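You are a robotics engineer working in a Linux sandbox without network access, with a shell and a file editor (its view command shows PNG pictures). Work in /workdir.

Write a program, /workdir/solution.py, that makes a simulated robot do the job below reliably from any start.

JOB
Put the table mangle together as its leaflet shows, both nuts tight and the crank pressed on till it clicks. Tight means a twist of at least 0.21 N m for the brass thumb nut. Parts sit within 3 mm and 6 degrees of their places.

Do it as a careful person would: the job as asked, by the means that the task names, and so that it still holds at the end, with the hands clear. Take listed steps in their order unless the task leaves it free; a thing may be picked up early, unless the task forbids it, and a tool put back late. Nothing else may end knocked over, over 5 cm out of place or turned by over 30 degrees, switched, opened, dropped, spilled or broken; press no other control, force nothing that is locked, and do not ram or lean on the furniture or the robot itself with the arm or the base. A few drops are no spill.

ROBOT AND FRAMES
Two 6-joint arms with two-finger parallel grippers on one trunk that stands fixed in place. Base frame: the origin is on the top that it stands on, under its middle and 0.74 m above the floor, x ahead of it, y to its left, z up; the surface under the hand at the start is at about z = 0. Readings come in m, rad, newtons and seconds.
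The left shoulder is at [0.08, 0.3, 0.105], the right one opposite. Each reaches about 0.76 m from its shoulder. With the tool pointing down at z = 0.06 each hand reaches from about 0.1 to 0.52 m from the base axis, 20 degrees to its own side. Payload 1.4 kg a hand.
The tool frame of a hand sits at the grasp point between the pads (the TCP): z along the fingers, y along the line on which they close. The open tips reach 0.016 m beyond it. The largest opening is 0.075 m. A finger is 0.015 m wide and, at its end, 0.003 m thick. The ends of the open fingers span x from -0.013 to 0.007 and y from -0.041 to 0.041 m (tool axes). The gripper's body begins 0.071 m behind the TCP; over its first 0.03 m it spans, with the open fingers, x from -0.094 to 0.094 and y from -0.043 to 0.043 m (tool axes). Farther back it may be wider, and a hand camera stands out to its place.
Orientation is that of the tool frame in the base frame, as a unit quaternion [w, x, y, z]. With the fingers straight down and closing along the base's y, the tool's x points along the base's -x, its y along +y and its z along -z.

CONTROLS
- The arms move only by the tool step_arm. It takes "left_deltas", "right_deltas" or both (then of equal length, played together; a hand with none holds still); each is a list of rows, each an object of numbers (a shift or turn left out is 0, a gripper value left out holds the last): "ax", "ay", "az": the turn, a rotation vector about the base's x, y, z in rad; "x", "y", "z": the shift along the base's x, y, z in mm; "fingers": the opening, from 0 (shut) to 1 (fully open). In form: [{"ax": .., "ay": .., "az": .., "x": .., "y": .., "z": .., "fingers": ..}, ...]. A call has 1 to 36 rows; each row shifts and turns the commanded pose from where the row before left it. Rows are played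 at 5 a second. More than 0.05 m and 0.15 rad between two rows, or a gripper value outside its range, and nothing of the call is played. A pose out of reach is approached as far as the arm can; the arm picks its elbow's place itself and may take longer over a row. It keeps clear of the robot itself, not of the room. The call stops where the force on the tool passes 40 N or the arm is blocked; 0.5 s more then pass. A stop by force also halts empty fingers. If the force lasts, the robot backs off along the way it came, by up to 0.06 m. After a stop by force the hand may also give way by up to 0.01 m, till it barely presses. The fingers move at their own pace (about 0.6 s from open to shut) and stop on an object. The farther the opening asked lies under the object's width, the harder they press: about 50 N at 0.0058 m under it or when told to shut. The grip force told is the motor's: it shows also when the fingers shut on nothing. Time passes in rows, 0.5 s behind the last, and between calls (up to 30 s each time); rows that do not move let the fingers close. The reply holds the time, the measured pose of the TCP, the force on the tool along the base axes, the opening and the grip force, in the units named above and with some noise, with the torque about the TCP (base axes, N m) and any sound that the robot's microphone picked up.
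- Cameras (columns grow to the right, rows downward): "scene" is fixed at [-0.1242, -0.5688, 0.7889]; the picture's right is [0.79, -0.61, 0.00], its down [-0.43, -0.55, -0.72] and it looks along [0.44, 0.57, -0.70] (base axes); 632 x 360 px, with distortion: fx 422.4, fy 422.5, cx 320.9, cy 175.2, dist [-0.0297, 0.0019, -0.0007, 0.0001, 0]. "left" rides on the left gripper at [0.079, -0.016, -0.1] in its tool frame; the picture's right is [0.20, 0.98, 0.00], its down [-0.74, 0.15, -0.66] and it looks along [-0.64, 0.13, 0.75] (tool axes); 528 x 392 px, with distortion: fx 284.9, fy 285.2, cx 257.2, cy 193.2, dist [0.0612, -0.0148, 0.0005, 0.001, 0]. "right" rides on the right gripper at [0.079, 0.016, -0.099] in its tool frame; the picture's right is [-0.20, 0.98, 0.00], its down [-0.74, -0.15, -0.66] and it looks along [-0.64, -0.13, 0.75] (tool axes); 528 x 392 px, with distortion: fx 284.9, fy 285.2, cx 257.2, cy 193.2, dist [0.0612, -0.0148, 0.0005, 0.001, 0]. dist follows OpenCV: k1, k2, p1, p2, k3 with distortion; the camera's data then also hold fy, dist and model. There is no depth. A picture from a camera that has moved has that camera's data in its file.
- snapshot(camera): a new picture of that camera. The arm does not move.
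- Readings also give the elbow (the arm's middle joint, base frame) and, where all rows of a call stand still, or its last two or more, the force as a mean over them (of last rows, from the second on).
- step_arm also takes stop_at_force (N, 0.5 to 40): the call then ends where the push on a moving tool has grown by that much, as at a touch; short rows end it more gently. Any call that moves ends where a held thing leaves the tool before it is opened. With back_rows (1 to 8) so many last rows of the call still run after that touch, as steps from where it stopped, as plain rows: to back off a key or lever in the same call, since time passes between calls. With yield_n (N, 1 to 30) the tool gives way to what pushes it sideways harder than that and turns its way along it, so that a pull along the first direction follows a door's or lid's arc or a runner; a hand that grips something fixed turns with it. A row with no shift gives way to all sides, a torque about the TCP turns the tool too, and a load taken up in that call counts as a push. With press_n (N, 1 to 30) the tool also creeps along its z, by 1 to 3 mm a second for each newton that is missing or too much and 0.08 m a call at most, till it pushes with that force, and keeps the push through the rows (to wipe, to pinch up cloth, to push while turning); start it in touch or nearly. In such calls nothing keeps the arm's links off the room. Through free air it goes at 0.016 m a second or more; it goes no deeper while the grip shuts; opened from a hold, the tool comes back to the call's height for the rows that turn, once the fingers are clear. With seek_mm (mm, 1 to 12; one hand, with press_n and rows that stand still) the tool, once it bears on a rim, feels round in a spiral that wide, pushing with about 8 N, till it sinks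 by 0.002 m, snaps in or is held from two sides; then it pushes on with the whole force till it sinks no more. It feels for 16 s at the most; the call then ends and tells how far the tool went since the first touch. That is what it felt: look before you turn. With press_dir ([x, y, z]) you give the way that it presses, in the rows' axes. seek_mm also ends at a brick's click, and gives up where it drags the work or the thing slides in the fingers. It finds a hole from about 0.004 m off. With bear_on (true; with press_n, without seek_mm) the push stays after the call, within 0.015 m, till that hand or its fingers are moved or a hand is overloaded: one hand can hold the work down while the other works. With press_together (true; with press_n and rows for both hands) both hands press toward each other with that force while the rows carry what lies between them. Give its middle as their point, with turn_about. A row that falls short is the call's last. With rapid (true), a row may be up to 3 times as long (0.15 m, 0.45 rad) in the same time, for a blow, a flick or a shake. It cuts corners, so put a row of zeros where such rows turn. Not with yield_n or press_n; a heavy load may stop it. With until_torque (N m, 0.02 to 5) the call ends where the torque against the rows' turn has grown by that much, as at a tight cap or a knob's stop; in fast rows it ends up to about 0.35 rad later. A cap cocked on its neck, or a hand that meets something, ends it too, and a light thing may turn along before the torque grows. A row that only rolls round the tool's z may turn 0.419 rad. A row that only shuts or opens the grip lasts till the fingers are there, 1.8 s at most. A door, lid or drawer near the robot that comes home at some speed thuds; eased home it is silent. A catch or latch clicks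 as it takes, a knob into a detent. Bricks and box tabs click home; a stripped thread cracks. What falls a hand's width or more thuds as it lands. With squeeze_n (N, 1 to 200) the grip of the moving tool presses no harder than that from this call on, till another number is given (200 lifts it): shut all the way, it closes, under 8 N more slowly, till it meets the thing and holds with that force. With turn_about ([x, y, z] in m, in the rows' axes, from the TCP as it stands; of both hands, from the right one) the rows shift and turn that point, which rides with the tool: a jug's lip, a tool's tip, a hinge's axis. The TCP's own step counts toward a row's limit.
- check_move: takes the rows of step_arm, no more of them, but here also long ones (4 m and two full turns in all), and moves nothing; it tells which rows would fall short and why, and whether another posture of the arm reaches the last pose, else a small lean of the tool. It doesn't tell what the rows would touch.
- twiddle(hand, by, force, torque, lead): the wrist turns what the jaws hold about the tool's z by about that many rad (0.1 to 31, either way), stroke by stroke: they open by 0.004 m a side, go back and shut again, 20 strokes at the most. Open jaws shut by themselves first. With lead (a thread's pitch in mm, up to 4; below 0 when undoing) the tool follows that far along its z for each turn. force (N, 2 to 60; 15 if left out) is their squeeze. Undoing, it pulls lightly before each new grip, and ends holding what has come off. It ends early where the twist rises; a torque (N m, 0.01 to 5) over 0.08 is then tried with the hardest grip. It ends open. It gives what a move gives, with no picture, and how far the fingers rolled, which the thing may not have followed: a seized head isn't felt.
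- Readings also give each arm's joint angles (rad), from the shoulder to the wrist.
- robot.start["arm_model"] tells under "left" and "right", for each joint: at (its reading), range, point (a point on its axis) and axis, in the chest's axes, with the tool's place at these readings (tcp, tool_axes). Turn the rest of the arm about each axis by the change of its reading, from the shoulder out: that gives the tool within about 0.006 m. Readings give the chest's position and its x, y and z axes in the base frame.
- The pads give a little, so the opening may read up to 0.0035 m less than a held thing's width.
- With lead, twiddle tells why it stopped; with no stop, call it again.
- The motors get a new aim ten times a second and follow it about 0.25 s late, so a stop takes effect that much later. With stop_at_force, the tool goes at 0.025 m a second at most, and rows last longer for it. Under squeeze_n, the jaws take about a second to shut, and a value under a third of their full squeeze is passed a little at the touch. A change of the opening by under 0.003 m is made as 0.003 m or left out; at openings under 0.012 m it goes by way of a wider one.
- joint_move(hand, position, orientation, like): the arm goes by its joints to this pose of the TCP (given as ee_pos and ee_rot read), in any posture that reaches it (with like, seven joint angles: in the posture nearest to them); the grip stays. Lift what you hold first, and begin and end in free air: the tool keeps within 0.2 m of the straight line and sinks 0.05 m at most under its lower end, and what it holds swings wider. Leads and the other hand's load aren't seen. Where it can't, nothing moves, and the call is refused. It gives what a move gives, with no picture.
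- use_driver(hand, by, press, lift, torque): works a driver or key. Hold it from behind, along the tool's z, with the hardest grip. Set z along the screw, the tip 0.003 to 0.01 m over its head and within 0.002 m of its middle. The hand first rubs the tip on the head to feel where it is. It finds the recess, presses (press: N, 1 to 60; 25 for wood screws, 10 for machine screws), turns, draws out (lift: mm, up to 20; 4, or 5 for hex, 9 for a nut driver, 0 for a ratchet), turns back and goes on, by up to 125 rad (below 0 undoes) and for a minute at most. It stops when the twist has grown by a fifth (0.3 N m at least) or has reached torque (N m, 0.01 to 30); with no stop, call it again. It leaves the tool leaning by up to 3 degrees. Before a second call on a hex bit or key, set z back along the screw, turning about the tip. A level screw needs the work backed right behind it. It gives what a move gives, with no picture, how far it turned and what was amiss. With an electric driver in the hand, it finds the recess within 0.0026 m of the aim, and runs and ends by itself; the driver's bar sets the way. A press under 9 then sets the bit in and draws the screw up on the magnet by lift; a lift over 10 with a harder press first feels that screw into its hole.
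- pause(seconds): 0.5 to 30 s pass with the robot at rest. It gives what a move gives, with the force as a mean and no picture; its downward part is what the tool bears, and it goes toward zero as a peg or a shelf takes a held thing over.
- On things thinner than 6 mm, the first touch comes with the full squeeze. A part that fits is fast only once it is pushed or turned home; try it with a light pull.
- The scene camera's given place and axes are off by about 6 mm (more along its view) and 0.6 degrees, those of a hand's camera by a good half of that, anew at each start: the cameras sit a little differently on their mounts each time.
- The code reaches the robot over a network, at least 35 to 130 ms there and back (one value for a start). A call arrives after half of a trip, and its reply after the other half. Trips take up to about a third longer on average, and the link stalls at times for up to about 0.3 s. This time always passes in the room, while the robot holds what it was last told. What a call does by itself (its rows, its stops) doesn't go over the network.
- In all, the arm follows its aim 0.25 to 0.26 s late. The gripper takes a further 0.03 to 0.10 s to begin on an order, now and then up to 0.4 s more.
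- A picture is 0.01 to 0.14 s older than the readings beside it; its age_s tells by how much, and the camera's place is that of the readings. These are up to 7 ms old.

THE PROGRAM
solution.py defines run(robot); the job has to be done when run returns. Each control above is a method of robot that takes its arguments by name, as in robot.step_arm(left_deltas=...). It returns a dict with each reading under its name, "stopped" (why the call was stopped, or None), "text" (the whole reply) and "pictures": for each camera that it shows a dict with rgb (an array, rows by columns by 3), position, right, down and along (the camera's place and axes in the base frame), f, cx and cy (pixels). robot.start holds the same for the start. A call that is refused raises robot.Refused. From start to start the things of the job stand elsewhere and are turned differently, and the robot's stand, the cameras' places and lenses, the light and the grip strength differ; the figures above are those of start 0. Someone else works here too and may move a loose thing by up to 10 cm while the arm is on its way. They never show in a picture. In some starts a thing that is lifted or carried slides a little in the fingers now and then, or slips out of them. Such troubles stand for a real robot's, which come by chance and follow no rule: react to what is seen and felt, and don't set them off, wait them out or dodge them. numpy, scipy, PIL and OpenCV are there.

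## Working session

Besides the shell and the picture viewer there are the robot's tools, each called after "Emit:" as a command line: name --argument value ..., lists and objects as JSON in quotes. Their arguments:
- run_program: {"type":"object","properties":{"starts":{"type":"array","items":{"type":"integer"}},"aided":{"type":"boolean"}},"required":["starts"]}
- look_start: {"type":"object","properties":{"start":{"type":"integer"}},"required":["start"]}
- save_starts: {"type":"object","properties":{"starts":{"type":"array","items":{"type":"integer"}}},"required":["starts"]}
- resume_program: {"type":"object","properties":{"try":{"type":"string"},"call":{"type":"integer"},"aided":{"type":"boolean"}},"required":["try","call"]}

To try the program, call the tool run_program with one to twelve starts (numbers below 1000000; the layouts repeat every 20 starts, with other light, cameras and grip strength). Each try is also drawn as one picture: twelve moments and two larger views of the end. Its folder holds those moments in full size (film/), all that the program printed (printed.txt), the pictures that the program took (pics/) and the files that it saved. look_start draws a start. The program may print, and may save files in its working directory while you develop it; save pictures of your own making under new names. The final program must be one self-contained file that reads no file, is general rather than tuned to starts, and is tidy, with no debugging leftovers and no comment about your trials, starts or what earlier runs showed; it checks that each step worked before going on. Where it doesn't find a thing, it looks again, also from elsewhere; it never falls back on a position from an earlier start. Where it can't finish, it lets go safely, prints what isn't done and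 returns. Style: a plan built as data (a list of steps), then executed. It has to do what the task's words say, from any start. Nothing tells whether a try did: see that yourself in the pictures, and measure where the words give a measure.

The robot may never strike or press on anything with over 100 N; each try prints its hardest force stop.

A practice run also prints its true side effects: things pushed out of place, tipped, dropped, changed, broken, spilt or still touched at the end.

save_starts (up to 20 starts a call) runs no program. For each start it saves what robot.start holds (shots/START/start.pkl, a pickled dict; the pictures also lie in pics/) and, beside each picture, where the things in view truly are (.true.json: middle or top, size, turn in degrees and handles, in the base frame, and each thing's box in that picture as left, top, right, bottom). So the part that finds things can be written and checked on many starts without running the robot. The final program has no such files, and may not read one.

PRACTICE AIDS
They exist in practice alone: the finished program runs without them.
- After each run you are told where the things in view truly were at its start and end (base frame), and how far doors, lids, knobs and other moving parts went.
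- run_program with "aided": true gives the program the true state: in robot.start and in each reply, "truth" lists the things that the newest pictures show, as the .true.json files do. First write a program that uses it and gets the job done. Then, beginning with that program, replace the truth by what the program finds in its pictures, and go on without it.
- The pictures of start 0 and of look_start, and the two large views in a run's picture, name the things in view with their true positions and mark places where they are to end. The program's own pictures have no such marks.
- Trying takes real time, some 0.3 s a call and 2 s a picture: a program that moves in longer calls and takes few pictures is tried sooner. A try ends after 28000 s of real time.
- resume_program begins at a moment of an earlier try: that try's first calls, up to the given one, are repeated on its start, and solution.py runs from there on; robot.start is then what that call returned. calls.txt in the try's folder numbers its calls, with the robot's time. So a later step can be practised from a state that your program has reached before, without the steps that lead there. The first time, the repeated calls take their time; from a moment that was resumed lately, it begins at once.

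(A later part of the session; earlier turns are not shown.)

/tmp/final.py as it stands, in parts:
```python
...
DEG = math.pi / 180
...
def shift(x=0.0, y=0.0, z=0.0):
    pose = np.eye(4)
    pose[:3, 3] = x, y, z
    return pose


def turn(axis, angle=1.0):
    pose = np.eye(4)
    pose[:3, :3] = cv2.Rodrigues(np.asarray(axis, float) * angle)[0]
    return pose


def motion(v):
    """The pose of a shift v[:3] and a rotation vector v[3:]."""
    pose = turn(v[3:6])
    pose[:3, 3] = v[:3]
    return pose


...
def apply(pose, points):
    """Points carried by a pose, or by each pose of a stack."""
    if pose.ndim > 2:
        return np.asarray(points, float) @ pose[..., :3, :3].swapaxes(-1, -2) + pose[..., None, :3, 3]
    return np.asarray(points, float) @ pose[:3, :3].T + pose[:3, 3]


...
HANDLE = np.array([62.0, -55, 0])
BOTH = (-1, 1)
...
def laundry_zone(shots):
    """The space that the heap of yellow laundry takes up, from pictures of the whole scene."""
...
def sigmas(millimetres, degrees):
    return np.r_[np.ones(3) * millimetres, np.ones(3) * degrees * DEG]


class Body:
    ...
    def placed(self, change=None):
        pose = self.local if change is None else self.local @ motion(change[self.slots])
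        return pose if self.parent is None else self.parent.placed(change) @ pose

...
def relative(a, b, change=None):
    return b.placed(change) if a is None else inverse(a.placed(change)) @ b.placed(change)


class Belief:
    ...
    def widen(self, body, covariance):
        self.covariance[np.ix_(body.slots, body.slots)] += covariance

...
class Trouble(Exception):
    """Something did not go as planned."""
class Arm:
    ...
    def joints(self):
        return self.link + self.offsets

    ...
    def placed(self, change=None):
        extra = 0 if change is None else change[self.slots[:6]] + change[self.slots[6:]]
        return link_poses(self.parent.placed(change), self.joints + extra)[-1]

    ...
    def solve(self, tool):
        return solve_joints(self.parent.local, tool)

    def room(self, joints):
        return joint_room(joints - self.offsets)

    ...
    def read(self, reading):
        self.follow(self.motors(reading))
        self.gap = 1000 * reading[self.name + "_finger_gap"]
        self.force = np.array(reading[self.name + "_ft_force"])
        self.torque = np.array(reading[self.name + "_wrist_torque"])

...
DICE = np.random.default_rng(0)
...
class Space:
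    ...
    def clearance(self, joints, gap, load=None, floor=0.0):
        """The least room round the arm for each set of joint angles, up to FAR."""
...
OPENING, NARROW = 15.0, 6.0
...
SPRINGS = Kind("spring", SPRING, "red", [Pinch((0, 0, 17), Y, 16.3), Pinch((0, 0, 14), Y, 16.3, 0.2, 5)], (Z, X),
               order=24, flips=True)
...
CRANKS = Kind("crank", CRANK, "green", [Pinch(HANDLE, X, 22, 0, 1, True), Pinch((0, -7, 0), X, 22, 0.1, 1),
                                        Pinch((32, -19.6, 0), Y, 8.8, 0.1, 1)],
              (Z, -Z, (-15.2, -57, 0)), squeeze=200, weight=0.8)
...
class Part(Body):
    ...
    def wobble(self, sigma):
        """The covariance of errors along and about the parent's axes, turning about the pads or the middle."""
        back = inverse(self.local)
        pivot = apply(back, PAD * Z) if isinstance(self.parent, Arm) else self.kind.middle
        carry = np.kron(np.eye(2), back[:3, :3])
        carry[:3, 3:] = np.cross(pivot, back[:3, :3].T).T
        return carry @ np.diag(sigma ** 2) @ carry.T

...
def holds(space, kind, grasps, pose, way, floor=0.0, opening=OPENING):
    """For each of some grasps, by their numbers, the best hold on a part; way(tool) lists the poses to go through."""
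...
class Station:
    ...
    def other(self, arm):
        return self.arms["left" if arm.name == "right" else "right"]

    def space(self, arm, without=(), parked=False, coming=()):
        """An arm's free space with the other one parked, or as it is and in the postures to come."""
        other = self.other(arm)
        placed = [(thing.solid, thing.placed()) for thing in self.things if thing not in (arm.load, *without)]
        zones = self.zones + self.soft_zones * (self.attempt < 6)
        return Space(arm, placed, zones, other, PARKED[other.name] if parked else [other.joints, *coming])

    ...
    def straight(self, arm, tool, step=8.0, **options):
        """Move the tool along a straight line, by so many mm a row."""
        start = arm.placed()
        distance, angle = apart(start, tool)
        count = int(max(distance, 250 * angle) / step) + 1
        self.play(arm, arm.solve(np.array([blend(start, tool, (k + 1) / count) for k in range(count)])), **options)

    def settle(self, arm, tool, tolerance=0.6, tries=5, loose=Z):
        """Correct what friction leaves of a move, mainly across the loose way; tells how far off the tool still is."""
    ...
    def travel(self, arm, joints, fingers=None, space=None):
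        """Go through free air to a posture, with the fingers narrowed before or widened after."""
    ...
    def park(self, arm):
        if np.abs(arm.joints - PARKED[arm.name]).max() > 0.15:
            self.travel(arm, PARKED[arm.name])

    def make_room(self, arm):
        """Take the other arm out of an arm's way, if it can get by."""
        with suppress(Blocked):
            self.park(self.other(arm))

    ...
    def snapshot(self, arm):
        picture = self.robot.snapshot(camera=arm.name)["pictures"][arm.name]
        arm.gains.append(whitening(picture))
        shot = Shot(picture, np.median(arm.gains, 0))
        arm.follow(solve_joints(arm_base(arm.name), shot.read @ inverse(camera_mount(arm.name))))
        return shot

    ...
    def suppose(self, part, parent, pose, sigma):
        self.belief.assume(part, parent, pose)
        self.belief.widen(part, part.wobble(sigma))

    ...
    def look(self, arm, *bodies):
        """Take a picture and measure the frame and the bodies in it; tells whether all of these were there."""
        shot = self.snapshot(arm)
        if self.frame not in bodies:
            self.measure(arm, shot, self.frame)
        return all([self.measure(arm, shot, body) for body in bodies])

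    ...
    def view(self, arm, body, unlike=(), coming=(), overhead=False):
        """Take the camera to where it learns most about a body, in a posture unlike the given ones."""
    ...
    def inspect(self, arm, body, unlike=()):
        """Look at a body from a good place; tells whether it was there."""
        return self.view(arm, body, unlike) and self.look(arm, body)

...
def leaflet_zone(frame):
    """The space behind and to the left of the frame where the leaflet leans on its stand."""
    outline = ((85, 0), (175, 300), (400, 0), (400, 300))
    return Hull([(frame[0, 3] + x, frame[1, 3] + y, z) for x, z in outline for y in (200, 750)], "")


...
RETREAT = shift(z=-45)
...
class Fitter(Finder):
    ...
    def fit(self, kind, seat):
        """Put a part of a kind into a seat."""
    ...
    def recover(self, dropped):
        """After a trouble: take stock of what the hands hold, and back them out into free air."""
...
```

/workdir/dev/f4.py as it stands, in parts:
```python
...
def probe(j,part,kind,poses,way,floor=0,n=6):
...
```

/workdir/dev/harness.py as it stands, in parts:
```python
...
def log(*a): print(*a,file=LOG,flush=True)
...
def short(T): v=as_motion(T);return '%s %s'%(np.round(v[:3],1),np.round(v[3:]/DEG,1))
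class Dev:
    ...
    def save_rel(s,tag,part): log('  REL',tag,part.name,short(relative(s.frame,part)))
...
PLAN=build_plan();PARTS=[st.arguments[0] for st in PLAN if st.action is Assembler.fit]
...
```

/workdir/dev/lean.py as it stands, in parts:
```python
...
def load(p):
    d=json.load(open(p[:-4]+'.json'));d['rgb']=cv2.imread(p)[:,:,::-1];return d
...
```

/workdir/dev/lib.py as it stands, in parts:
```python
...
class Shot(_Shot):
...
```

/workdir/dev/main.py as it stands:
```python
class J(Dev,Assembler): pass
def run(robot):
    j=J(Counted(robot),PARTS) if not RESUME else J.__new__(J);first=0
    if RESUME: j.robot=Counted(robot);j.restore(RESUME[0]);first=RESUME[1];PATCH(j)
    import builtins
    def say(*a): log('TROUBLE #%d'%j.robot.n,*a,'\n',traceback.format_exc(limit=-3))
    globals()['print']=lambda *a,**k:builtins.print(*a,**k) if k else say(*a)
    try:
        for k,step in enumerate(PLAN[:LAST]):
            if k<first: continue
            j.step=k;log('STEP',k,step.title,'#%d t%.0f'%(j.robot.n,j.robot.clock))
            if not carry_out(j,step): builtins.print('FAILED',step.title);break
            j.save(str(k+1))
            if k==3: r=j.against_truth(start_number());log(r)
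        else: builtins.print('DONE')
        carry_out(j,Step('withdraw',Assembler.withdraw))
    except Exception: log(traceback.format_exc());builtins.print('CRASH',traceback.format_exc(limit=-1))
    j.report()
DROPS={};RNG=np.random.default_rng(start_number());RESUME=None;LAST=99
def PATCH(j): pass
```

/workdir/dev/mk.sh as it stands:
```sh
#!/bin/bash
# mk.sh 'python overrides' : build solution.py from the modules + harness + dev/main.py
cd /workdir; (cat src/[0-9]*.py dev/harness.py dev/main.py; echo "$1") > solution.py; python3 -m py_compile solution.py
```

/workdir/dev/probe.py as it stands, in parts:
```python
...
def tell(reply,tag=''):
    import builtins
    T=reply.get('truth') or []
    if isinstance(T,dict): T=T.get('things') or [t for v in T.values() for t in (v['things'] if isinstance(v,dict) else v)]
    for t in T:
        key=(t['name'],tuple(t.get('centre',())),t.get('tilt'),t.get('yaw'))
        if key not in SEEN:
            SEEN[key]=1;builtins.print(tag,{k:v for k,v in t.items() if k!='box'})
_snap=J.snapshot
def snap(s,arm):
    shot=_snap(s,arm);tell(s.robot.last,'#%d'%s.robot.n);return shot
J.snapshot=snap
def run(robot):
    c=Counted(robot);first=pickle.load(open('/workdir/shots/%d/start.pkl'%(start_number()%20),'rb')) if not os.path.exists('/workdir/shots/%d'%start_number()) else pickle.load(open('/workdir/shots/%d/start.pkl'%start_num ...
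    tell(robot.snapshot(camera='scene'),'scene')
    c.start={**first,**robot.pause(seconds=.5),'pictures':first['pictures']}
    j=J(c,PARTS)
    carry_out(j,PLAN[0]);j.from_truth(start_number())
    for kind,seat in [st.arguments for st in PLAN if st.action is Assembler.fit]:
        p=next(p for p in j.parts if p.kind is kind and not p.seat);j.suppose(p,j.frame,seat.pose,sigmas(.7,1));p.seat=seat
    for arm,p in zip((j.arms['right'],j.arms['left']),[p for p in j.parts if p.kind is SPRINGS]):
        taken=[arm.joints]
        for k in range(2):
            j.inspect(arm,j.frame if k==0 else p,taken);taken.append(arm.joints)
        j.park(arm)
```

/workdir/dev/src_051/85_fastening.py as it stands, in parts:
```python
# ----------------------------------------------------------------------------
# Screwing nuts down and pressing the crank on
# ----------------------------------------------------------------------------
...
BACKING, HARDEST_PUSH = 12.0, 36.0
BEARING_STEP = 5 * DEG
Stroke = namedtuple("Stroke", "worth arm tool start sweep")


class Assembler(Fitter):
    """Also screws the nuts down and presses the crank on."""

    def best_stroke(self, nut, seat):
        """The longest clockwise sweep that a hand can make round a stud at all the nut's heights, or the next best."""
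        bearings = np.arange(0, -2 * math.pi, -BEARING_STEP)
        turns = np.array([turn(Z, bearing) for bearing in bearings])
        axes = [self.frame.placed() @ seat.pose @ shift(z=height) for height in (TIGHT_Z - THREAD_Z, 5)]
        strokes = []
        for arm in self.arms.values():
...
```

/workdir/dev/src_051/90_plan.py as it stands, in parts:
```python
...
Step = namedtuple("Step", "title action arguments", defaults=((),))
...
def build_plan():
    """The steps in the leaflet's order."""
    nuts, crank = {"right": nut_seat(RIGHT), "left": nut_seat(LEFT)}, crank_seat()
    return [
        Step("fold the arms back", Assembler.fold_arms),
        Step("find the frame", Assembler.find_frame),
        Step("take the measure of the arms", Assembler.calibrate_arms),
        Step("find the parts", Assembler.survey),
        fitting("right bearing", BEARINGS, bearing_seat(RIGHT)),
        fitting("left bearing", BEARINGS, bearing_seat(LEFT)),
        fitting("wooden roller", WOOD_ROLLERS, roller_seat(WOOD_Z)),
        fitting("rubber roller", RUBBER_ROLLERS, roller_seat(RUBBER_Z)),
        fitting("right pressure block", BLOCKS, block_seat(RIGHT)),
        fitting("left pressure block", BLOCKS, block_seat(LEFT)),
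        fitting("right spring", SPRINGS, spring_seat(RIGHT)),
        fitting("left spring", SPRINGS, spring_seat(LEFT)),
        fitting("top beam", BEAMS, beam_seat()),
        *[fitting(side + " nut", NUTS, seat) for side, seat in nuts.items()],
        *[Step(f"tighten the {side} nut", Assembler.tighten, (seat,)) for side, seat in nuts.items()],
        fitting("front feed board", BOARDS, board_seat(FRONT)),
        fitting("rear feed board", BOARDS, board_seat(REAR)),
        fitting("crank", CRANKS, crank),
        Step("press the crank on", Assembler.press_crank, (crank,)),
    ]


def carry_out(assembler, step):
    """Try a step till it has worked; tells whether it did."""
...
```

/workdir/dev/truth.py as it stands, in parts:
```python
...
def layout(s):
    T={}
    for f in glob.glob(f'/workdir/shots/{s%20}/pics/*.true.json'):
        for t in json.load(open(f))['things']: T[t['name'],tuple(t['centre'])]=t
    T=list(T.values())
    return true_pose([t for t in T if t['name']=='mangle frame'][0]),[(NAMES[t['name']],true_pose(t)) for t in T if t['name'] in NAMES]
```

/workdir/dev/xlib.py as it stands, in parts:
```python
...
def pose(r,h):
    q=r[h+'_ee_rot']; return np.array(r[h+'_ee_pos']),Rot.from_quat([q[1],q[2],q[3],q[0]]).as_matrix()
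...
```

View /workdir/v/lean.png

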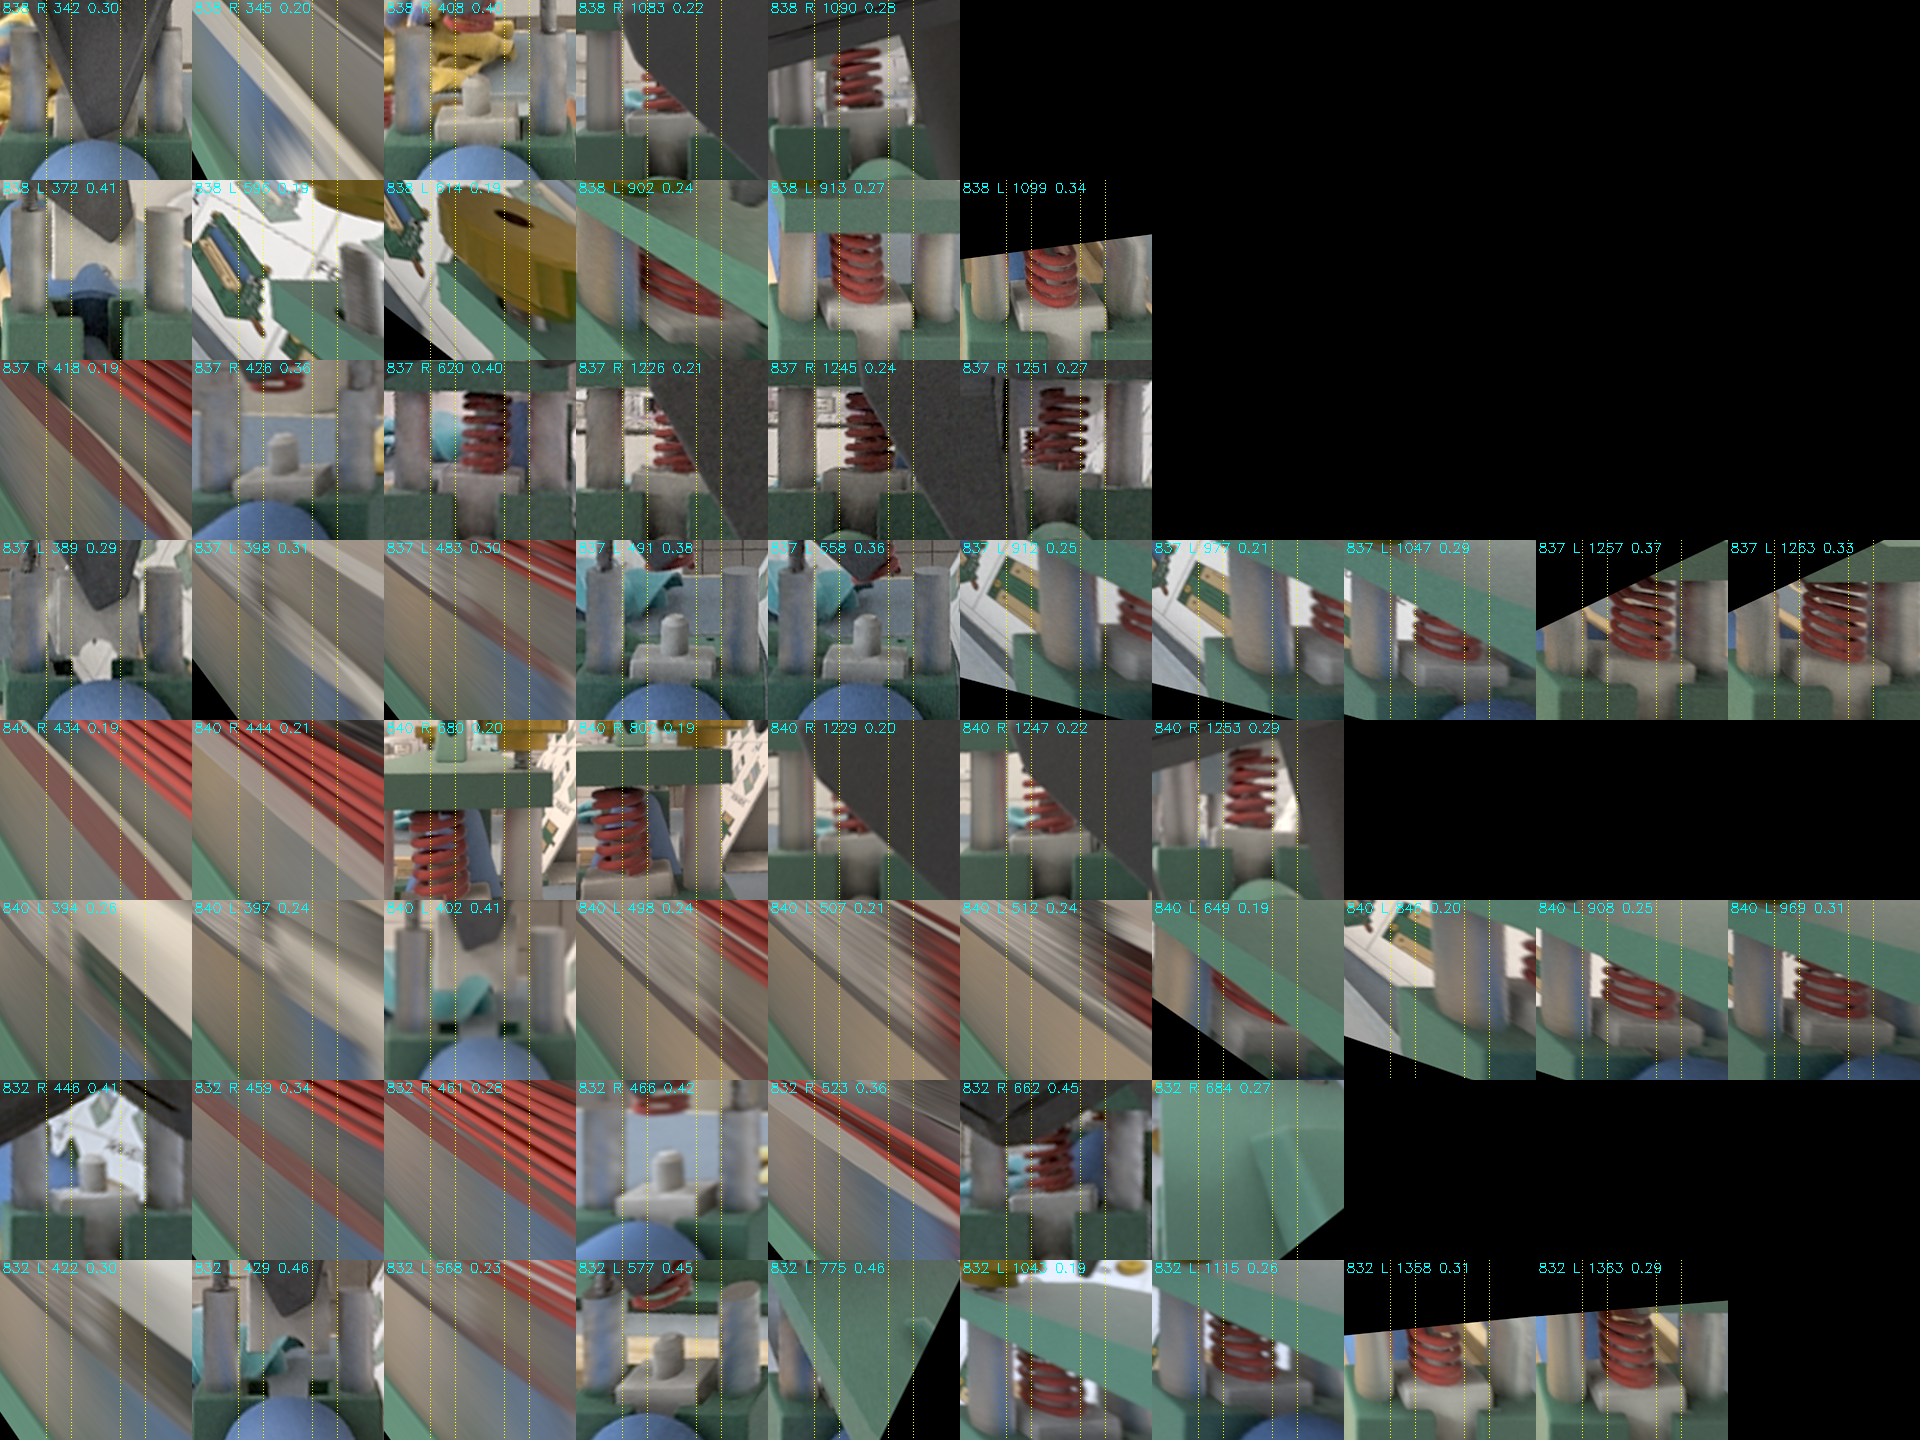

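```bash
cd /workdir && cat >> src/85_fastening.py <<'E'

    def spring_offset(self, spring):
        """How far a spring stands behind its place, as seen from its end of the frame."""
        arm, along, taken = self.arms["left" if spring.seat.pose[1, 3] > 0 else "right"], self.frame.placed()[:3, 1], []
        self.make_room(arm)
        for _ in range(3):
            self.suppose(spring, self.frame, spring.seat.pose, sigmas((1.8, 0.7, 0.7), (1, 3, 0)))
            if self.view(arm, spring, taken, aspect=lambda ways: np.abs(ways @ along)) and self.look(arm, spring):
                self.save_rel('offset %.1f' % apply(spring.local, SPRINGS.middle)[0], spring)
                return apply(spring.local, SPRINGS.middle)[0]
            taken.append(arm.joints)
        raise Trouble("a spring cannot be made out")

    def rock_crank(self, seat, side):
        """With its handle loose between the fingers, swing the crank out to one side and back till it hangs."""
        arm, frame = self.arms["right"], self.frame.placed()
        crank, level = next(part for part in self.parts if part.seat is seat), seat.pose @ CRANK_ABEAM
        grasps = {index: grasp for index, grasp in enumerate(CRANKS.grasps) if grasp.swivels}
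        found = holds(self.space(arm, parked=True), CRANKS, grasps, frame @ level, lambda at: [at, at @ RETREAT])
        if not found:
            raise Trouble("the crank's handle is out of reach")
        hold = min(found.values(), key=lambda each: each.cost + DICE.uniform(0, 0.1 * self.attempt))

        def tool(x):
            return self.frame.placed() @ shift(side * x) @ level @ hold.grasp.tool

        self.make_room(arm)
        self.travel(arm, hold.joints[-1], hold.gap)
        arm.escape = arm.placed()
        for back in (20, 0):
            self.look(arm, crank)
            self.straight(arm, tool(0) @ shift(z=-back))
        if self.settle(arm, tool(0), 0.8, 3) > 3:
            raise Trouble("the fingers do not get round the crank's handle")
        slack = (arm.gap - hold.grasp.width) / 2
        self.straight(arm, tool(slack + SWING), 3, free=False)
        self.straight(arm, tool(1 - slack), 2, free=False)
        self.settle(arm, tool(-slack), 0.8, 2)
        self.straight(arm, tool(0))
        self.recover(False)
        self.belief.widen(crank, crank.wobble(sigmas((2, 0, 0), (0, 4, 0))))

    def centre_springs(self, seat):
        """A pressure block can lean in its slot and take its spring along; turning the roller stands it up."""
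        springs = [part for part in self.parts if part.kind is SPRINGS]
        offset = max(map(self.spring_offset, springs), key=abs)
        if abs(offset) > SPRING_PLAY:
            self.rock_crank(seat, -np.sign(offset))
            if any(abs(self.spring_offset(spring)) > SPRING_LIMIT for spring in springs):
                raise Trouble("a spring stands off its place")
E
python3 - <<'E'
p='src/85_fastening.py';s=open(p).read()
s=s.replace('''BEARING_STEP = 5 * DEG
''','''BEARING_STEP = 5 * DEG
SPRING_PLAY, SPRING_LIMIT, SWING = 2.0, 2.8, 16.0
# The crank turned about its handle, so that a pinch along its arm becomes one across it.
CRANK_ABEAM = shift(*HANDLE) @ turn(Y, math.pi / 2) @ shift(*-HANDLE)
''')
s=s.replace('# Screwing nuts down and pressing the crank on','# Screwing nuts down, pressing the crank on and centring the springs')
s=s.replace('"""Also screws the nuts down and presses the crank on."""','"""Also screws the nuts down, presses the crank on and centres the springs."""')
open(p,'w').write(s)
p='src/90_plan.py';s=open(p).read()
s=s.replace('''Assembler.press_crank, (crank,)),
''','''Assembler.press_crank, (crank,)),
        Step("centre the springs", Assembler.centre_springs, (crank,)),
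''')
s=s.replace('''"""The steps in the leaflet's order."""''','''"""The steps in the leaflet's order, and a last check."""''')
open(p,'w').write(s)
s=open('dev/probe.py').read()
i=s.index("    for arm,p in zip((j.arms['right']")
s=s[:i]+'''    import builtins
    j.save_rel=lambda tag,part:builtins.print('REL #%d'%j.robot.n,tag,short(relative(j.frame,part)))
    for arm in j.arms.values():
        j.park(j.other(arm));taken=[arm.joints]
        for k in range(4): j.inspect(arm,j.frame,taken);taken.append(arm.joints)
    builtins.print('result',carry_out(j,PLAN[-1]))
    carry_out(j,Step('withdraw',Assembler.withdraw));robot.pause(seconds=10);tell(robot.snapshot(camera='scene'),'last')
ATTEMPTS=2
J.noted=lambda s,arm,shot,body,before,fit:log('    #%d'%shot.n,arm.name[0],body.name,'sup %.2f n %d'%(fit.support,fit.count),'fit',short(motion(fit.values)))
'''
s=s.replace("SEEN[key]=1;builtins.print(tag,{k:v for k,v in t.items() if k!='box'})","SEEN[key]=1\n            if t['name'].split()[-1] in('spring','block','crank','frame') or 'rubber' in t['name']: builtins.print(tag,t['name'].split()[-1],[round(1e3*v) for v in t['centre']],t['tilt'])")
open('dev/probe2.py','w').write(s)
E
python3 dev/final.py && python3 dev/lint.py solution.py 120 v; cat > /tmp/t.py <<'E'
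exec(open('/workdir/dev/lib.py').read());exec(open('/workdir/dev/truth.py').read())
import types
for s in range(20):
    st=pickle.load(open(f'/workdir/shots/{s}/start.pkl','rb'));plan=build_plan();fits=[p.arguments for p in plan if p.action is Assembler.fit]
    j=Assembler(types.SimpleNamespace(start=st),[k for k,_ in fits]);F,_=layout(s);j.zones=[leaflet_zone(F)];j.soft_zones=[laundry_zone([Shot(st['pictures']['scene'],1.0)])];j.suppose(j.frame,None,F,sigmas(1,1));j.things=[j.frame,*j.parts]
    for p,(k,seat) in zip(j.parts,fits): j.suppose(p,j.frame,seat.pose,sigmas(.7,1));p.seat=seat
    arm=j.arms['right'];level=seat.pose@CRANK_ABEAM
    grasps = {index: grasp for index, grasp in enumerate(CRANKS.grasps) if grasp.swivels}
    found = holds(j.space(arm, parked=True), CRANKS, grasps, F @ level, lambda at: [at, at @ RETREAT])
    if not found: print(s,'none');continue
    h=min(found.values(),key=lambda e:e.cost);q=arm.solve(np.array([F@shift(x)@level@h.grasp.tool for x in(-24,0,24)]))
    print(s,len(found),'%.2f'%h.cost,(level@h.grasp.tool)[:3,2],(level@h.grasp.tool)[:3,1],arm.room(q),j.space(arm,(p,),parked=True).clearance(q,h.gap))
E
python3 /tmp/t.py; dev/mk.sh "$(cat dev/probe2.py)"
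```

```text
3173 lines
unread attributes []
undefined self. ['cells', 'xs', 'ys']
undefined names []
unread fields MixUp ['pivot', 'step']
unread fields Errand ['part', 'hand', 'index']
3173 lines; {110: 138, 120: 0, 125: 0, 130: 0}
0 16 0.38 [ 0.    0.42 -0.91] [-1.  0. -0.] [0.5  0.45 0.39] [1.25 9.6  1.25]
1 16 0.39 [ 0.    0.42 -0.91] [-1.  0. -0.] [0.49 0.44 0.39] [1.25 9.6  1.25]
2 16 0.38 [ 0.    0.42 -0.91] [-1.  0. -0.] [0.57 0.53 0.48] [1.25 9.6  1.25]
3 9 0.36 [ 0.    0.42 -0.91] [-1.  0. -0.] [0.65 0.56 0.46] [1.25 9.6  1.25]
4 15 0.38 [ 0.    0.42 -0.91] [-1.  0. -0.] [0.59 0.57 0.54] [1.25 9.6  1.25]
5 16 0.37 [ 0.    0.42 -0.91] [-1.  0. -0.] [0.59 0.53 0.46] [1.25 9.6  1.25]
6 16 0.37 [ 0.    0.42 -0.91] [-1.  0. -0.] [0.69 0.64 0.58] [1.25 9.6  1.25]
7 15 0.39 [ 0.    0.5  -0.87] [-1.  0. -0.] [0.5  0.35 0.16] [ 6.54 14.13  6.54]
8 16 0.37 [ 0.    0.42 -0.91] [-1.  0. -0.] [0.67 0.62 0.57] [1.25 9.6  1.25]
9 16 0.38 [ 0.    0.42 -0.91] [-1.  0. -0.] [0.49 0.43 0.37] [1.25 9.6  1.25]
10 16 0.38 [ 0.    0.42 -0.91] [-1.  0. -0.] [0.52 0.47 0.41] [1.25 9.6  1.25]
11 16 0.38 [ 0.    0.42 -0.91] [-1.  0. -0.] [0.55 0.49 0.41] [1.25 9.6  1.25]
12 16 0.38 [ 0.    0.42 -0.91] [-1.  0. -0.] [0.56 0.52 0.46] [1.25 9.6  1.25]
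13 16 0.38 [ 0.    0.42 -0.91] [-1.  0. -0.] [0.57 0.53 0.49] [1.25 9.6  1.25]
14 16 0.37 [ 0.    0.42 -0.91] [-1.  0. -0.] [0.62 0.56 0.5 ] [1.25 9.6  1.25]
15 14 0.37 [ 0.    0.42 -0.91] [-1.  0. -0.] [0.71 0.66 0.61] [1.25 9.6  1.25]
16 15 0.39 [ 0.    0.42 -0.91] [1. 0. 0.] [0.45 0.38 0.3 ] [19.58 15.2  18.66]
17 16 0.38 [ 0.    0.42 -0.91] [-1.  0. -0.] [0.57 0.53 0.48] [1.25 9.6  1.25]
18 15 0.38 [ 0.    0.42 -0.91] [1. 0. 0.] [0.55 0.53 0.49] [19.58 15.2  18.66]
19 16 0.38 [ 0.    0.42 -0.91] [-1.  0. -0.] [0.64 0.59 0.54] [1.25 9.6  1.25]
```

```bash
cd /workdir && python3 - <<'E'
p='src/85_fastening.py';s=open(p).read()
a=s.index("    def rock_crank");b=s.index("        def tool(x):")
s=s[:a]+'''    def straddle(self, arm, crank):
        """The hold that has the open fingers on both sides of the hanging crank's handle, with room to swing it."""
        frame, space = self.frame.placed(), self.space(arm, (crank,), parked=True)
        endwise = {k: grasp for k, grasp in enumerate(CRANKS.grasps) if grasp.swivels and grasp.tool[1, 2] > 0.55}

        def way(tools):
            return [tools, *(shift(*side * (SWING + OPENING) * frame[:3, 0]) @ tools for side in BOTH), tools @ RETREAT]

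        found = holds(space, CRANKS, endwise, frame @ crank.seat.pose @ CRANK_ABEAM, way)
        if not found:
            raise Trouble("the crank's handle is out of reach")
        return min(found.values(), key=lambda hold: hold.cost + DICE.uniform(0, 0.1 * self.attempt))

    def rock_crank(self, seat, side):
        """With its handle loose between the fingers, swing the crank out to one side and back till it hangs."""
        arm, crank = self.arms["right"], next(part for part in self.parts if part.seat is seat)
        hold = self.straddle(arm, crank)

'''+s[b:].replace("@ level @ hold.grasp.tool","@ seat.pose @ CRANK_ABEAM @ hold.grasp.tool")
open(p,'w').write(s)
s=open('/tmp/t.py').read()
a=s.index("    grasps = ");b=s.index(";q=arm.solve")
s=s[:a]+"    found=[];h=j.straddle(arm,p)"+s[b:].rstrip()[:-1]+",j.space(arm,parked=True).clearance(h.joints[[0,-1]],h.gap))\n"
open('/tmp/t.py','w').write(s)
E
python3 dev/final.py && python3 dev/lint.py solution.py 120 v; python3 /tmp/t.py; dev/mk.sh "$(cat dev/probe2.py)"
```

```text
3181 lines
unread attributes []
undefined self. ['cells', 'xs', 'ys']
undefined names []
unread fields MixUp ['pivot', 'step']
unread fields Errand ['part', 'hand', 'index']
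3181 lines; {110: 140, 120: 0, 125: 0, 130: 0}
0 0 0.42 [ 0.    0.57 -0.82] [1. 0. 0.] [0.53 0.49 0.43] [31.28 31.28 31.28] [ 7.59 27.31]
1 0 0.42 [ 0.    0.57 -0.82] [1. 0. 0.] [0.51 0.47 0.42] [31.28 31.28 31.28] [ 7.59 27.31]
2 0 0.42 [ 0.    0.57 -0.82] [-1.  0. -0.] [0.6  0.56 0.51] [12.72 21.09 12.72] [ 7.65 27.31]
3 0 0.39 [ 0.    0.57 -0.82] [-1.  0. -0.] [0.83 0.75 0.66] [12.72 21.09 12.72] [ 7.65 27.31]
4 0 0.41 [ 0.    0.57 -0.82] [1. 0. 0.] [0.61 0.59 0.57] [31.28 31.28 31.28] [ 7.59 27.31]
5 0 0.41 [ 0.    0.57 -0.82] [-1.  0. -0.] [0.69 0.64 0.57] [12.72 21.09 12.72] [ 7.65 27.31]
6 0 0.40 [ 0.    0.57 -0.82] [-1.  0. -0.] [0.84 0.79 0.73] [12.72 21.09 12.72] [ 7.65 27.31]
7 0 0.41 [ 0.    0.57 -0.82] [-1.  0. -0.] [0.57 0.43 0.26] [12.72 21.09 12.72] [ 7.65 27.31]
8 0 0.41 [ 0.    0.57 -0.82] [-1.  0. -0.] [0.78 0.74 0.68] [12.72 21.09 12.72] [ 7.65 27.31]
9 0 0.42 [ 0.    0.57 -0.82] [-1.  0. -0.] [0.51 0.46 0.39] [12.72 21.09 12.72] [ 7.65 27.31]
10 0 0.42 [ 0.    0.57 -0.82] [-1.  0. -0.] [0.55 0.5  0.44] [12.72 21.09 12.72] [ 7.65 27.31]
11 0 0.41 [ 0.    0.57 -0.82] [-1.  0. -0.] [0.65 0.59 0.52] [12.72 21.09 12.72] [ 7.65 27.31]
12 0 0.41 [ 0.    0.57 -0.82] [-1.  0. -0.] [0.62 0.57 0.51] [12.72 21.09 12.72] [ 7.65 27.31]
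13 0 0.42 [ 0.    0.57 -0.82] [1. 0. 0.] [0.61 0.58 0.53] [31.28 31.28 31.28] [ 7.59 27.31]
14 0 0.41 [ 0.    0.57 -0.82] [-1.  0. -0.] [0.74 0.68 0.62] [12.72 21.09 12.72] [ 7.65 27.31]
15 0 0.40 [ 0.    0.57 -0.82] [-1.  0. -0.] [0.88 0.83 0.77] [12.72 21.09 12.72] [ 7.65 27.31]
16 0 0.42 [ 0.    0.57 -0.82] [1. 0. 0.] [0.46 0.4  0.32] [31.28 31.28 31.28] [ 7.59 27.31]
17 0 0.42 [ 0.    0.57 -0.82] [-1.  0. -0.] [0.59 0.56 0.51] [12.72 21.09 12.72] [ 7.65 27.31]
18 0 0.41 [ 0.    0.57 -0.82] [1. 0. 0.] [0.54 0.52 0.48] [31.28 31.28 31.28] [ 7.59 27.31]
19 0 0.41 [ 0.    0.57 -0.82] [-1.  0. -0.] [0.71 0.67 0.62] [12.72 21.09 12.72] [ 7.65 27.31]
```

Emit:
resume_program --try "052_start838" --call 1073 --aided true

```text
start 838: the program ran to its end; ended at 2006 s after 63 calls; force stops 0; side effects: none; picture: runs/055_start838/film.png
truly, at the start (base frame, m): mangle frame middle [0.392, -0.015, 0.091], turned -87.0 degrees; bronze bearing middle [0.204, -0.362, 0.016], turned -90.0 degrees; pressure block middle [0.262, -0.362, 0.023], turned -90.0 degrees; coil spring middle [0.316, -0.362, 0.017], turned -90.0 degrees; bronze bearing middle [0.102, -0.426, 0.012], turned -4.0 degrees; pressure block middle [0.262, -0.434, 0.023], turned -90.0 degrees; coil spring middle [0.316, -0.434, 0.017], turned -90.0 degrees; wooden roller middle [0.166, -0.025, 0.032], turned -2.0 degrees; rubber roller middle [0.241, -0.039, 0.032], turned -2.0 degrees; feed board middle [0.276, 0.314, 0.015], turned -4.0 degrees; feed board middle [0.294, 0.233, 0.015], turned 0.0 degrees; top beam middle [0.295, 0.405, 0.02], turned 0.0 degrees; brass thumb nut middle [0.368, -0.362, 0.012], turned -90.0 degrees; brass thumb nut middle [0.368, -0.434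, 0.012], turned -90.0 degrees; mangle crank middle [0.436, -0.397, 0.015], turned -1.0 degrees; long parts tray middle [0.295, 0.323, 0.006], turned -90.0 degrees
truly, at the end (base frame, m): mangle frame middle [0.392, -0.015, 0.091], turned -87.0 degrees; pressure block middle [0.384, 0.109, 0.121], turned -87.0 degrees; coil spring middle [0.381, 0.109, 0.14], turned -60.0 degrees; wooden roller middle [0.391, -0.015, 0.058], turned 3.0 degrees; rubber roller middle [0.393, -0.024, 0.102], turned 3.0 degrees; feed board middle [0.443, -0.012, 0.077], turned 93.0 degrees; feed board middle [0.339, -0.018, 0.077], turned -87.0 degrees; top beam middle [0.392, -0.014, 0.171], turned -86.0 degrees; brass thumb nut middle [0.422, -0.138, 0.173], turned -70.0 degrees; brass thumb nut middle [0.362, 0.107, 0.173], turned -34.0 degrees
scene frame [392, -15, 91] 0
scene roller [393, -24, 102] 90
#15 block [398, -138, 121] 4
#15 spring [396, -139, 140] 4
#15 block [384, 109, 121] 4
#15 spring [381, 109, 140] 4
#17 crank [403, -197, 71] 90
REL #33 offset -2.6 [  -2.1 -123.9  128.8] [-0.  -2.3  0. ]
REL #36 offset -2.5 [ -2.  124.1 128. ] [-0.1 -2.2 -0. ]
#53 block [398, -139, 121] 4
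REL #55 offset -2.3 [  -1.8 -123.9  128.9] [-0.1 -2.2  0. ]
REL #58 offset -2.6 [ -2.1 124.1 128.1] [-0.1 -2.   0. ]
result True
```

```bash
cd /workdir && cp dev/final_051.py solution.py; d=$(ls -d runs/*_start838 | tail -1); echo $d; cat $d/printed.txt; grep -v "mangle frame" $d/log.txt | tail -50 | cut -c1-170
```

```text
runs/055_start838
scene frame [392, -15, 91] 0
scene roller [393, -24, 102] 90
#15 block [398, -138, 121] 4
#15 spring [396, -139, 140] 4
#15 block [384, 109, 121] 4
#15 spring [381, 109, 140] 4
#17 crank [403, -197, 71] 90
REL #33 offset -2.6 [  -2.1 -123.9  128.8] [-0.  -2.3  0. ]
REL #36 offset -2.5 [ -2.  124.1 128. ] [-0.1 -2.2 -0. ]
#53 block [398, -139, 121] 4
REL #55 offset -2.3 [  -1.8 -123.9  128.9] [-0.1 -2.2  0. ]
REL #58 offset -2.6 [ -2.1 124.1 128.1] [-0.1 -2.   0. ]
result True
    #17 l frame sup 0.67 n 385 fit [-1.2  0.4  2.5] [-0.3  0.4 -0.3]
      play #18 l 8 off [ 1.4  0.7 -1.5] dq [ 0.62  0.4  -0.24  0.23  0.83  0.3 ] push [-1 -1  1 -1 -1 -1] c [-0.15 -0.07  0.08 -0.2  -0.08  0.05] w [0.15 0.13 0.23 0.24 0
    #19 l frame sup 0.55 n 319 fit [ 1.5 -3.6  3.7] [-1.3  0.2  0.4]
      play #20 l 26 off [ 0.9 -0.8  1.4] dq [ 0.04  0.1  -0.12 -0.34  0.1  -0.27] push [ 1 -1  1 -1  1  1] c [-0.18 -0.1   0.15 -0.1  -0.15  0.16] w [0.15 0.14 0.24 0.23 
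    #21 l frame sup 0.56 n 379 fit [5.9 2.5 0.9] [ 0.1 -0.3  0.4]
      play #22 l 31 off [0.6 1.4 0.8] dq [-0.72  0.03  0.18 -0.46 -0.96  0.04] push [ 1  1 -1  1  1 -1] c [-0.12 -0.16  0.13  0.06 -0.16  0.06] w [0.15 0.13 0.24 0.26 0.2
      play #23 r 19 off [ 2.2 -1.1  1.9] dq [-0.34 -0.17 -0.1  -0.15  0.13 -0.2 ] push [ 1 -1  1 -1  1  1] c [ 0.16  0.13  0.1   0.1  -0.15  0.09] w [0.16 0.3  0.21 0.26 
      play #24 r 1 off [-0.8  0.5 -2.1] dq [-0.04  0.41 -0.05  0.15 -0.37  0.01] push [ 1  1  1  1 -1  1] c [ 0.1  -0.03  0.09  0.04  0.04  0.06] w [0.15 0.18 0.21 0.21 0
    #25 r frame sup 0.36 n 484 fit [  3.2 -15.1 -22. ] [-5.6  0.7  3. ]
      play #26 r 11 off [-0.3 -1.5 -0.3] dq [-0.22 -0.24  0.31 -0.04 -0.43 -0.26] push [ 1  1 -1  1  1  1] c [ 0.15  0.02  0.02 -0.03  0.26  0.15] w [0.16 0.2  0.23 0.19 
    #27 r frame sup 0.43 n 289 fit [  5.  -21.8  -3. ] [-5.8  2.6  4.5]
      play #28 r 28 off [-0.5  1.8 -1.1] dq [ 0.29  0.18 -0.16  0.36  0.25 -0.03] push [-1  1  1  1 -1  1] c [ 0.03 -0.04  0.03 -0.12  0.1   0.05] w [0.18 0.19 0.22 0.18 
    #29 r frame sup 0.60 n 244 fit [-11.4  12.8   0.6] [0.7 3.8 1.1]
      play #30 r 30 off [ 1.  0. -0.] dq [-0.04 -0.01  0.07 -0.33 -0.11 -0.1 ] push [ 1 -1  1 -1  1 -1] c [ 0.   -0.05  0.04  0.02  0.14  0.16] w [0.17 0.2  0.22 0.14 0.1
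    #31 r frame sup 0.61 n 414 fit [-3.6 -1.2 -3.8] [-0.4  0.1  0.1]
      play #32 r 9 off [-0.7  0.4 -0.8] dq [ 0.07 -0.05  0.13 -0.02  0.12  0.43] push [-1  1 -1 -1  1 -1] c [-0.02 -0.03  0.02  0.02  0.12  0.  ] w [0.17 0.19 0.23 0.14 0
    #33 r frame sup 0.55 n 174 fit [ 1.  -1.6 -1.1] [-0.1 -0.1 -0.1]
    #33 r spring sup 0.32 n 69 fit [-2.2 -1.1  0.7] [-0.2 -4.  -0. ]
      play #34 r 22 off [-0.9 -0.5  0.9] dq [-0.34  0.04 -0.19 -0.03 -0.08 -0.18] push [-1 -1 -1  1  1  1] c [ 0.06 -0.01  0.07  0.08  0.04 -0.03] w [0.16 0.18 0.23 0.16 
      play #35 l 22 off [ 0.1  1.2 -0.7] dq [ 0.06 -0.17  0.3  -0.29 -0.34 -0.16] push [-1  1  1 -1  1  1] c [-0.08 -0.12  0.06  0.13  0.02  0.07] w [0.17 0.13 0.24 0.25 
    #36 l frame sup 0.57 n 244 fit [ 0.3 -0.5 -0.3] [-0.2 -0.  -0.1]
    #36 l spring sup 0.40 n 62 fit [-2.   1.7 -0.3] [-0.6 -3.7 -0. ]
      play #37 l 22 off [ 1.2  0.1 -0.3] dq [-0.2   0.47 -0.58  0.48  0.11  0.16] push [ 1 -1 -1  1 -1 -1] c [-0.05 -0.24  0.09  0.01 -0.01 -0.01] w [0.17 0.16 0.24 0.23 
      fingers #38 r to 37: 35.9 {} 0.0 
      play #39 r 22 off [-0.2 -0.9  2. ] dq [-0.12 -0.02 -0.46  0.59  0.06 -0.46] push [ 1  1  1 -1 -1  1] c [ 0.    0.06  0.19 -0.11  0.04  0.15] w [0.15 0.2  0.23 0.18 
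    #40 r frame sup 0.71 n 58 fit [-0.4 -0.2 -0. ] [0.  0.1 0. ]
    #40 r crank sup 0.72 n 162 fit [-0.5  1.9  2.6] [1.2 1.2 1.2]
      play #41 r 4 off [-0.  -1.1 -0.4] dq [-0.15 -0.15  0.26 -0.28  0.1   0.08] push [ 1  1  1 -1 -1  1] c [ 0.02  0.09  0.13 -0.04 -0.    0.11] w [0.16 0.2  0.23 0.18 0
    #42 r frame sup 0.77 n 61 fit [ 0.2 -0.2 -0. ] [-0.  0.  0.]
    #42 r crank sup 0.62 n 160 fit [0.5 0.7 0.1] [-0.2  0.2  0.6]
      play #43 r 3 off [-0.2 -0.6 -0.3] dq [-0.09  0.27 -0.31  0.48  0.03  0.02] push [ 1  1  1 -1 -1  1] c [ 0.01  0.03  0.17 -0.14  0.    0.07] w [0.16 0.19 0.23 0.19 0
      play #44 r 8 off [-2.1 -0.3 -0.7] dq [-0.08  0.04  0.18  0.37  0.02 -0.18] push [ 1  1 -1  1 -1  1] c [ 0.01  0.03  0.17 -0.14  0.    0.07] w [0.16 0.19 0.23 0.19 0
      play #45 r 14 off [-0.3  0.2 -2.1] dq [ 0.06  0.35 -0.04 -0.03  0.1  -0.16] push [-1 -1  1 -1  1 -1] c [ 0.01  0.03  0.17 -0.14  0.    0.07] w [0.16 0.19 0.23 0.19 
      play #46 r 1 off [-0.4  1.  -1.3] dq [ 0.09  0.1   0.27 -0.36 -0.19 -0.04] push [-1 -1  1 -1 -1  1] c [-0.01 -0.03  0.11 -0.07  0.08  0.1 ] w [0.16 0.21 0.23 0.18 0
      play #47 r 1 off [-0.2  0.1 -0.8] dq [ 0.04  0.1   0.03 -0.04  0.05 -0.04] push [-1 -1 -1  1  1  1] c [ 0.01 -0.06  0.11 -0.06  0.05  0.11] w [0.16 0.22 0.24 0.18 0
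      play #48 r 1 off [ 0.1 -0.9  1.2] dq [-0.12 -0.17 -0.1   0.2   0.11  0.  ] push [ 1  1 -1  1 -1  1] c [ 0.01 -0.01  0.12 -0.09  0.02  0.09] w [0.16 0.24 0.23 0.17 0
      fingers #49 r to 41: 40.9 {} 0.1 
      play #50 r 6 off [-0.5  0.7 -1.5] dq [ 0.11  0.1   0.19 -0.13  0.07  0.15] push [-1 -1 -1  1  1 -1] c [ 0.01 -0.01  0.12 -0.09  0.02  0.09] w [0.16 0.24 0.23 0.17 0
      play #51 r 31 off [-0.9 -0.3 -1.5] dq [-0.06 -0.01  0.21  0.09 -0.01  0.1 ] push [ 1 -1  1 -1 -1 -1] c [ 0.04 -0.03  0.02 -0.14  0.05  0.04] w [0.16 0.24 0.22 0.17 
      fingers #52 r to 75: 75.0 {} 0.1 
    #53 r frame sup 0.53 n 197 fit [ 0.  -0.5 -0.3] [ 0.  -0.2  0. ]
    #53 r spring sup 0.28 n 52 fit [-2.5  0.1  0.1] [-0.1 -3.5  0. ]
      play #54 r 9 off [ 1.1 -0.4 -0.3] dq [ 0.11  0.15 -0.22  0.31  0.4  -0.23] push [-1 -1  1 -1 -1 -1] c [ 0.03 -0.1   0.08 -0.21 -0.11  0.14] w [0.16 0.24 0.22 0.18 0
    #55 r frame sup 0.51 n 152 fit [ 2.5 -1.6 -0.8] [-0.1 -0.  -0.2]
    #55 r spring sup 0.30 n 72 fit [-1.9 -1.7  0.9] [-0.5 -3.7 -0. ]
      play #56 r 24 off [-0.4 -1.2  1.3] dq [ 0.62 -0.21  0.34 -0.65  1.1   0.15] push [-1 -1 -1  1  1  1] c [ 0.05 -0.08  0.12  0.02 -0.21  0.14] w [0.16 0.24 0.22 0.2  
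      play #57 l 22 off [-0.4  1.5  2.4] dq [ 0.12 -0.39 -0.05  0.08 -0.27 -0.24] push [-1  1  1 -1  1  1] c [-0.07 -0.04  0.13 -0.03  0.11  0.06] w [0.18 0.2  0.27 0.25 
    #58 l frame sup 0.53 n 229 fit [ 0.3 -0.2 -0.7] [ 0.   0.1 -0. ]
    #58 l spring sup 0.42 n 65 fit [-2.1  0.9 -0.4] [-0.5 -3.4 -0. ]
      play #59 l 22 off [-0.5  0.2  0.8] dq [-0.75  0.05 -0.2   0.01 -1.07 -0.08] push [ 1 -1 -1  1 -1 -1] c [-0.09 -0.03  0.2  -0.02  0.2  -0.03] w [0.18 0.19 0.26 0.25 
```

```bash
cd /workdir && python3 - <<'E'
s=open('dev/probe2.py').read()
s=s.replace("    builtins.print('result',carry_out(j,PLAN[-1]))\n",'''    global SWING;SWING=24.
    springs=[p for p in j.parts if p.kind is SPRINGS];L=j.arms['left']
    j.spring_offset(springs[1]);room=j.make_room;j.make_room=lambda arm:None
    def state(tag):
        out={}
        for cam in ('left','scene'):
            T=robot.snapshot(camera=cam)['truth']
            if isinstance(T,dict): T=T.get('things') or [t for v in T.values() for t in (v['things'] if isinstance(v,dict) else v)]
            for t in T:
                if t['name'].split()[-1] in('spring','block','crank','roller'): out[t['name'][:4],tuple(round(1e3*v) for v in t['centre'])]=round(1e3*np.ptp(t['foot_top_z'])) if 'roller' in t['name'] else t['tilt']
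        builtins.print(tag,' '.join('%s%s/%s'%(k[0],str(k[1]).replace(' ',''),v) for k,v in sorted(out.items())))
    st=j.straight
    def straight(arm,tool,*a,**k):
        st(arm,tool,*a,**k)
        if a and k: state('swing')
    j.straight=straight;state('before')
    j.rock_crank(PLAN[-1].arguments[0],-1);state('after');robot.pause(seconds=20);state('later')
    j.make_room=room;j.straight=st;j.spring_offset(springs[1]);j.spring_offset(springs[0])
''').replace("robot.pause(seconds=10);","")
open('dev/probe3.py','w').write(s)
E
dev/mk.sh "$(cat dev/probe3.py)"
```

```text
(no output)
```

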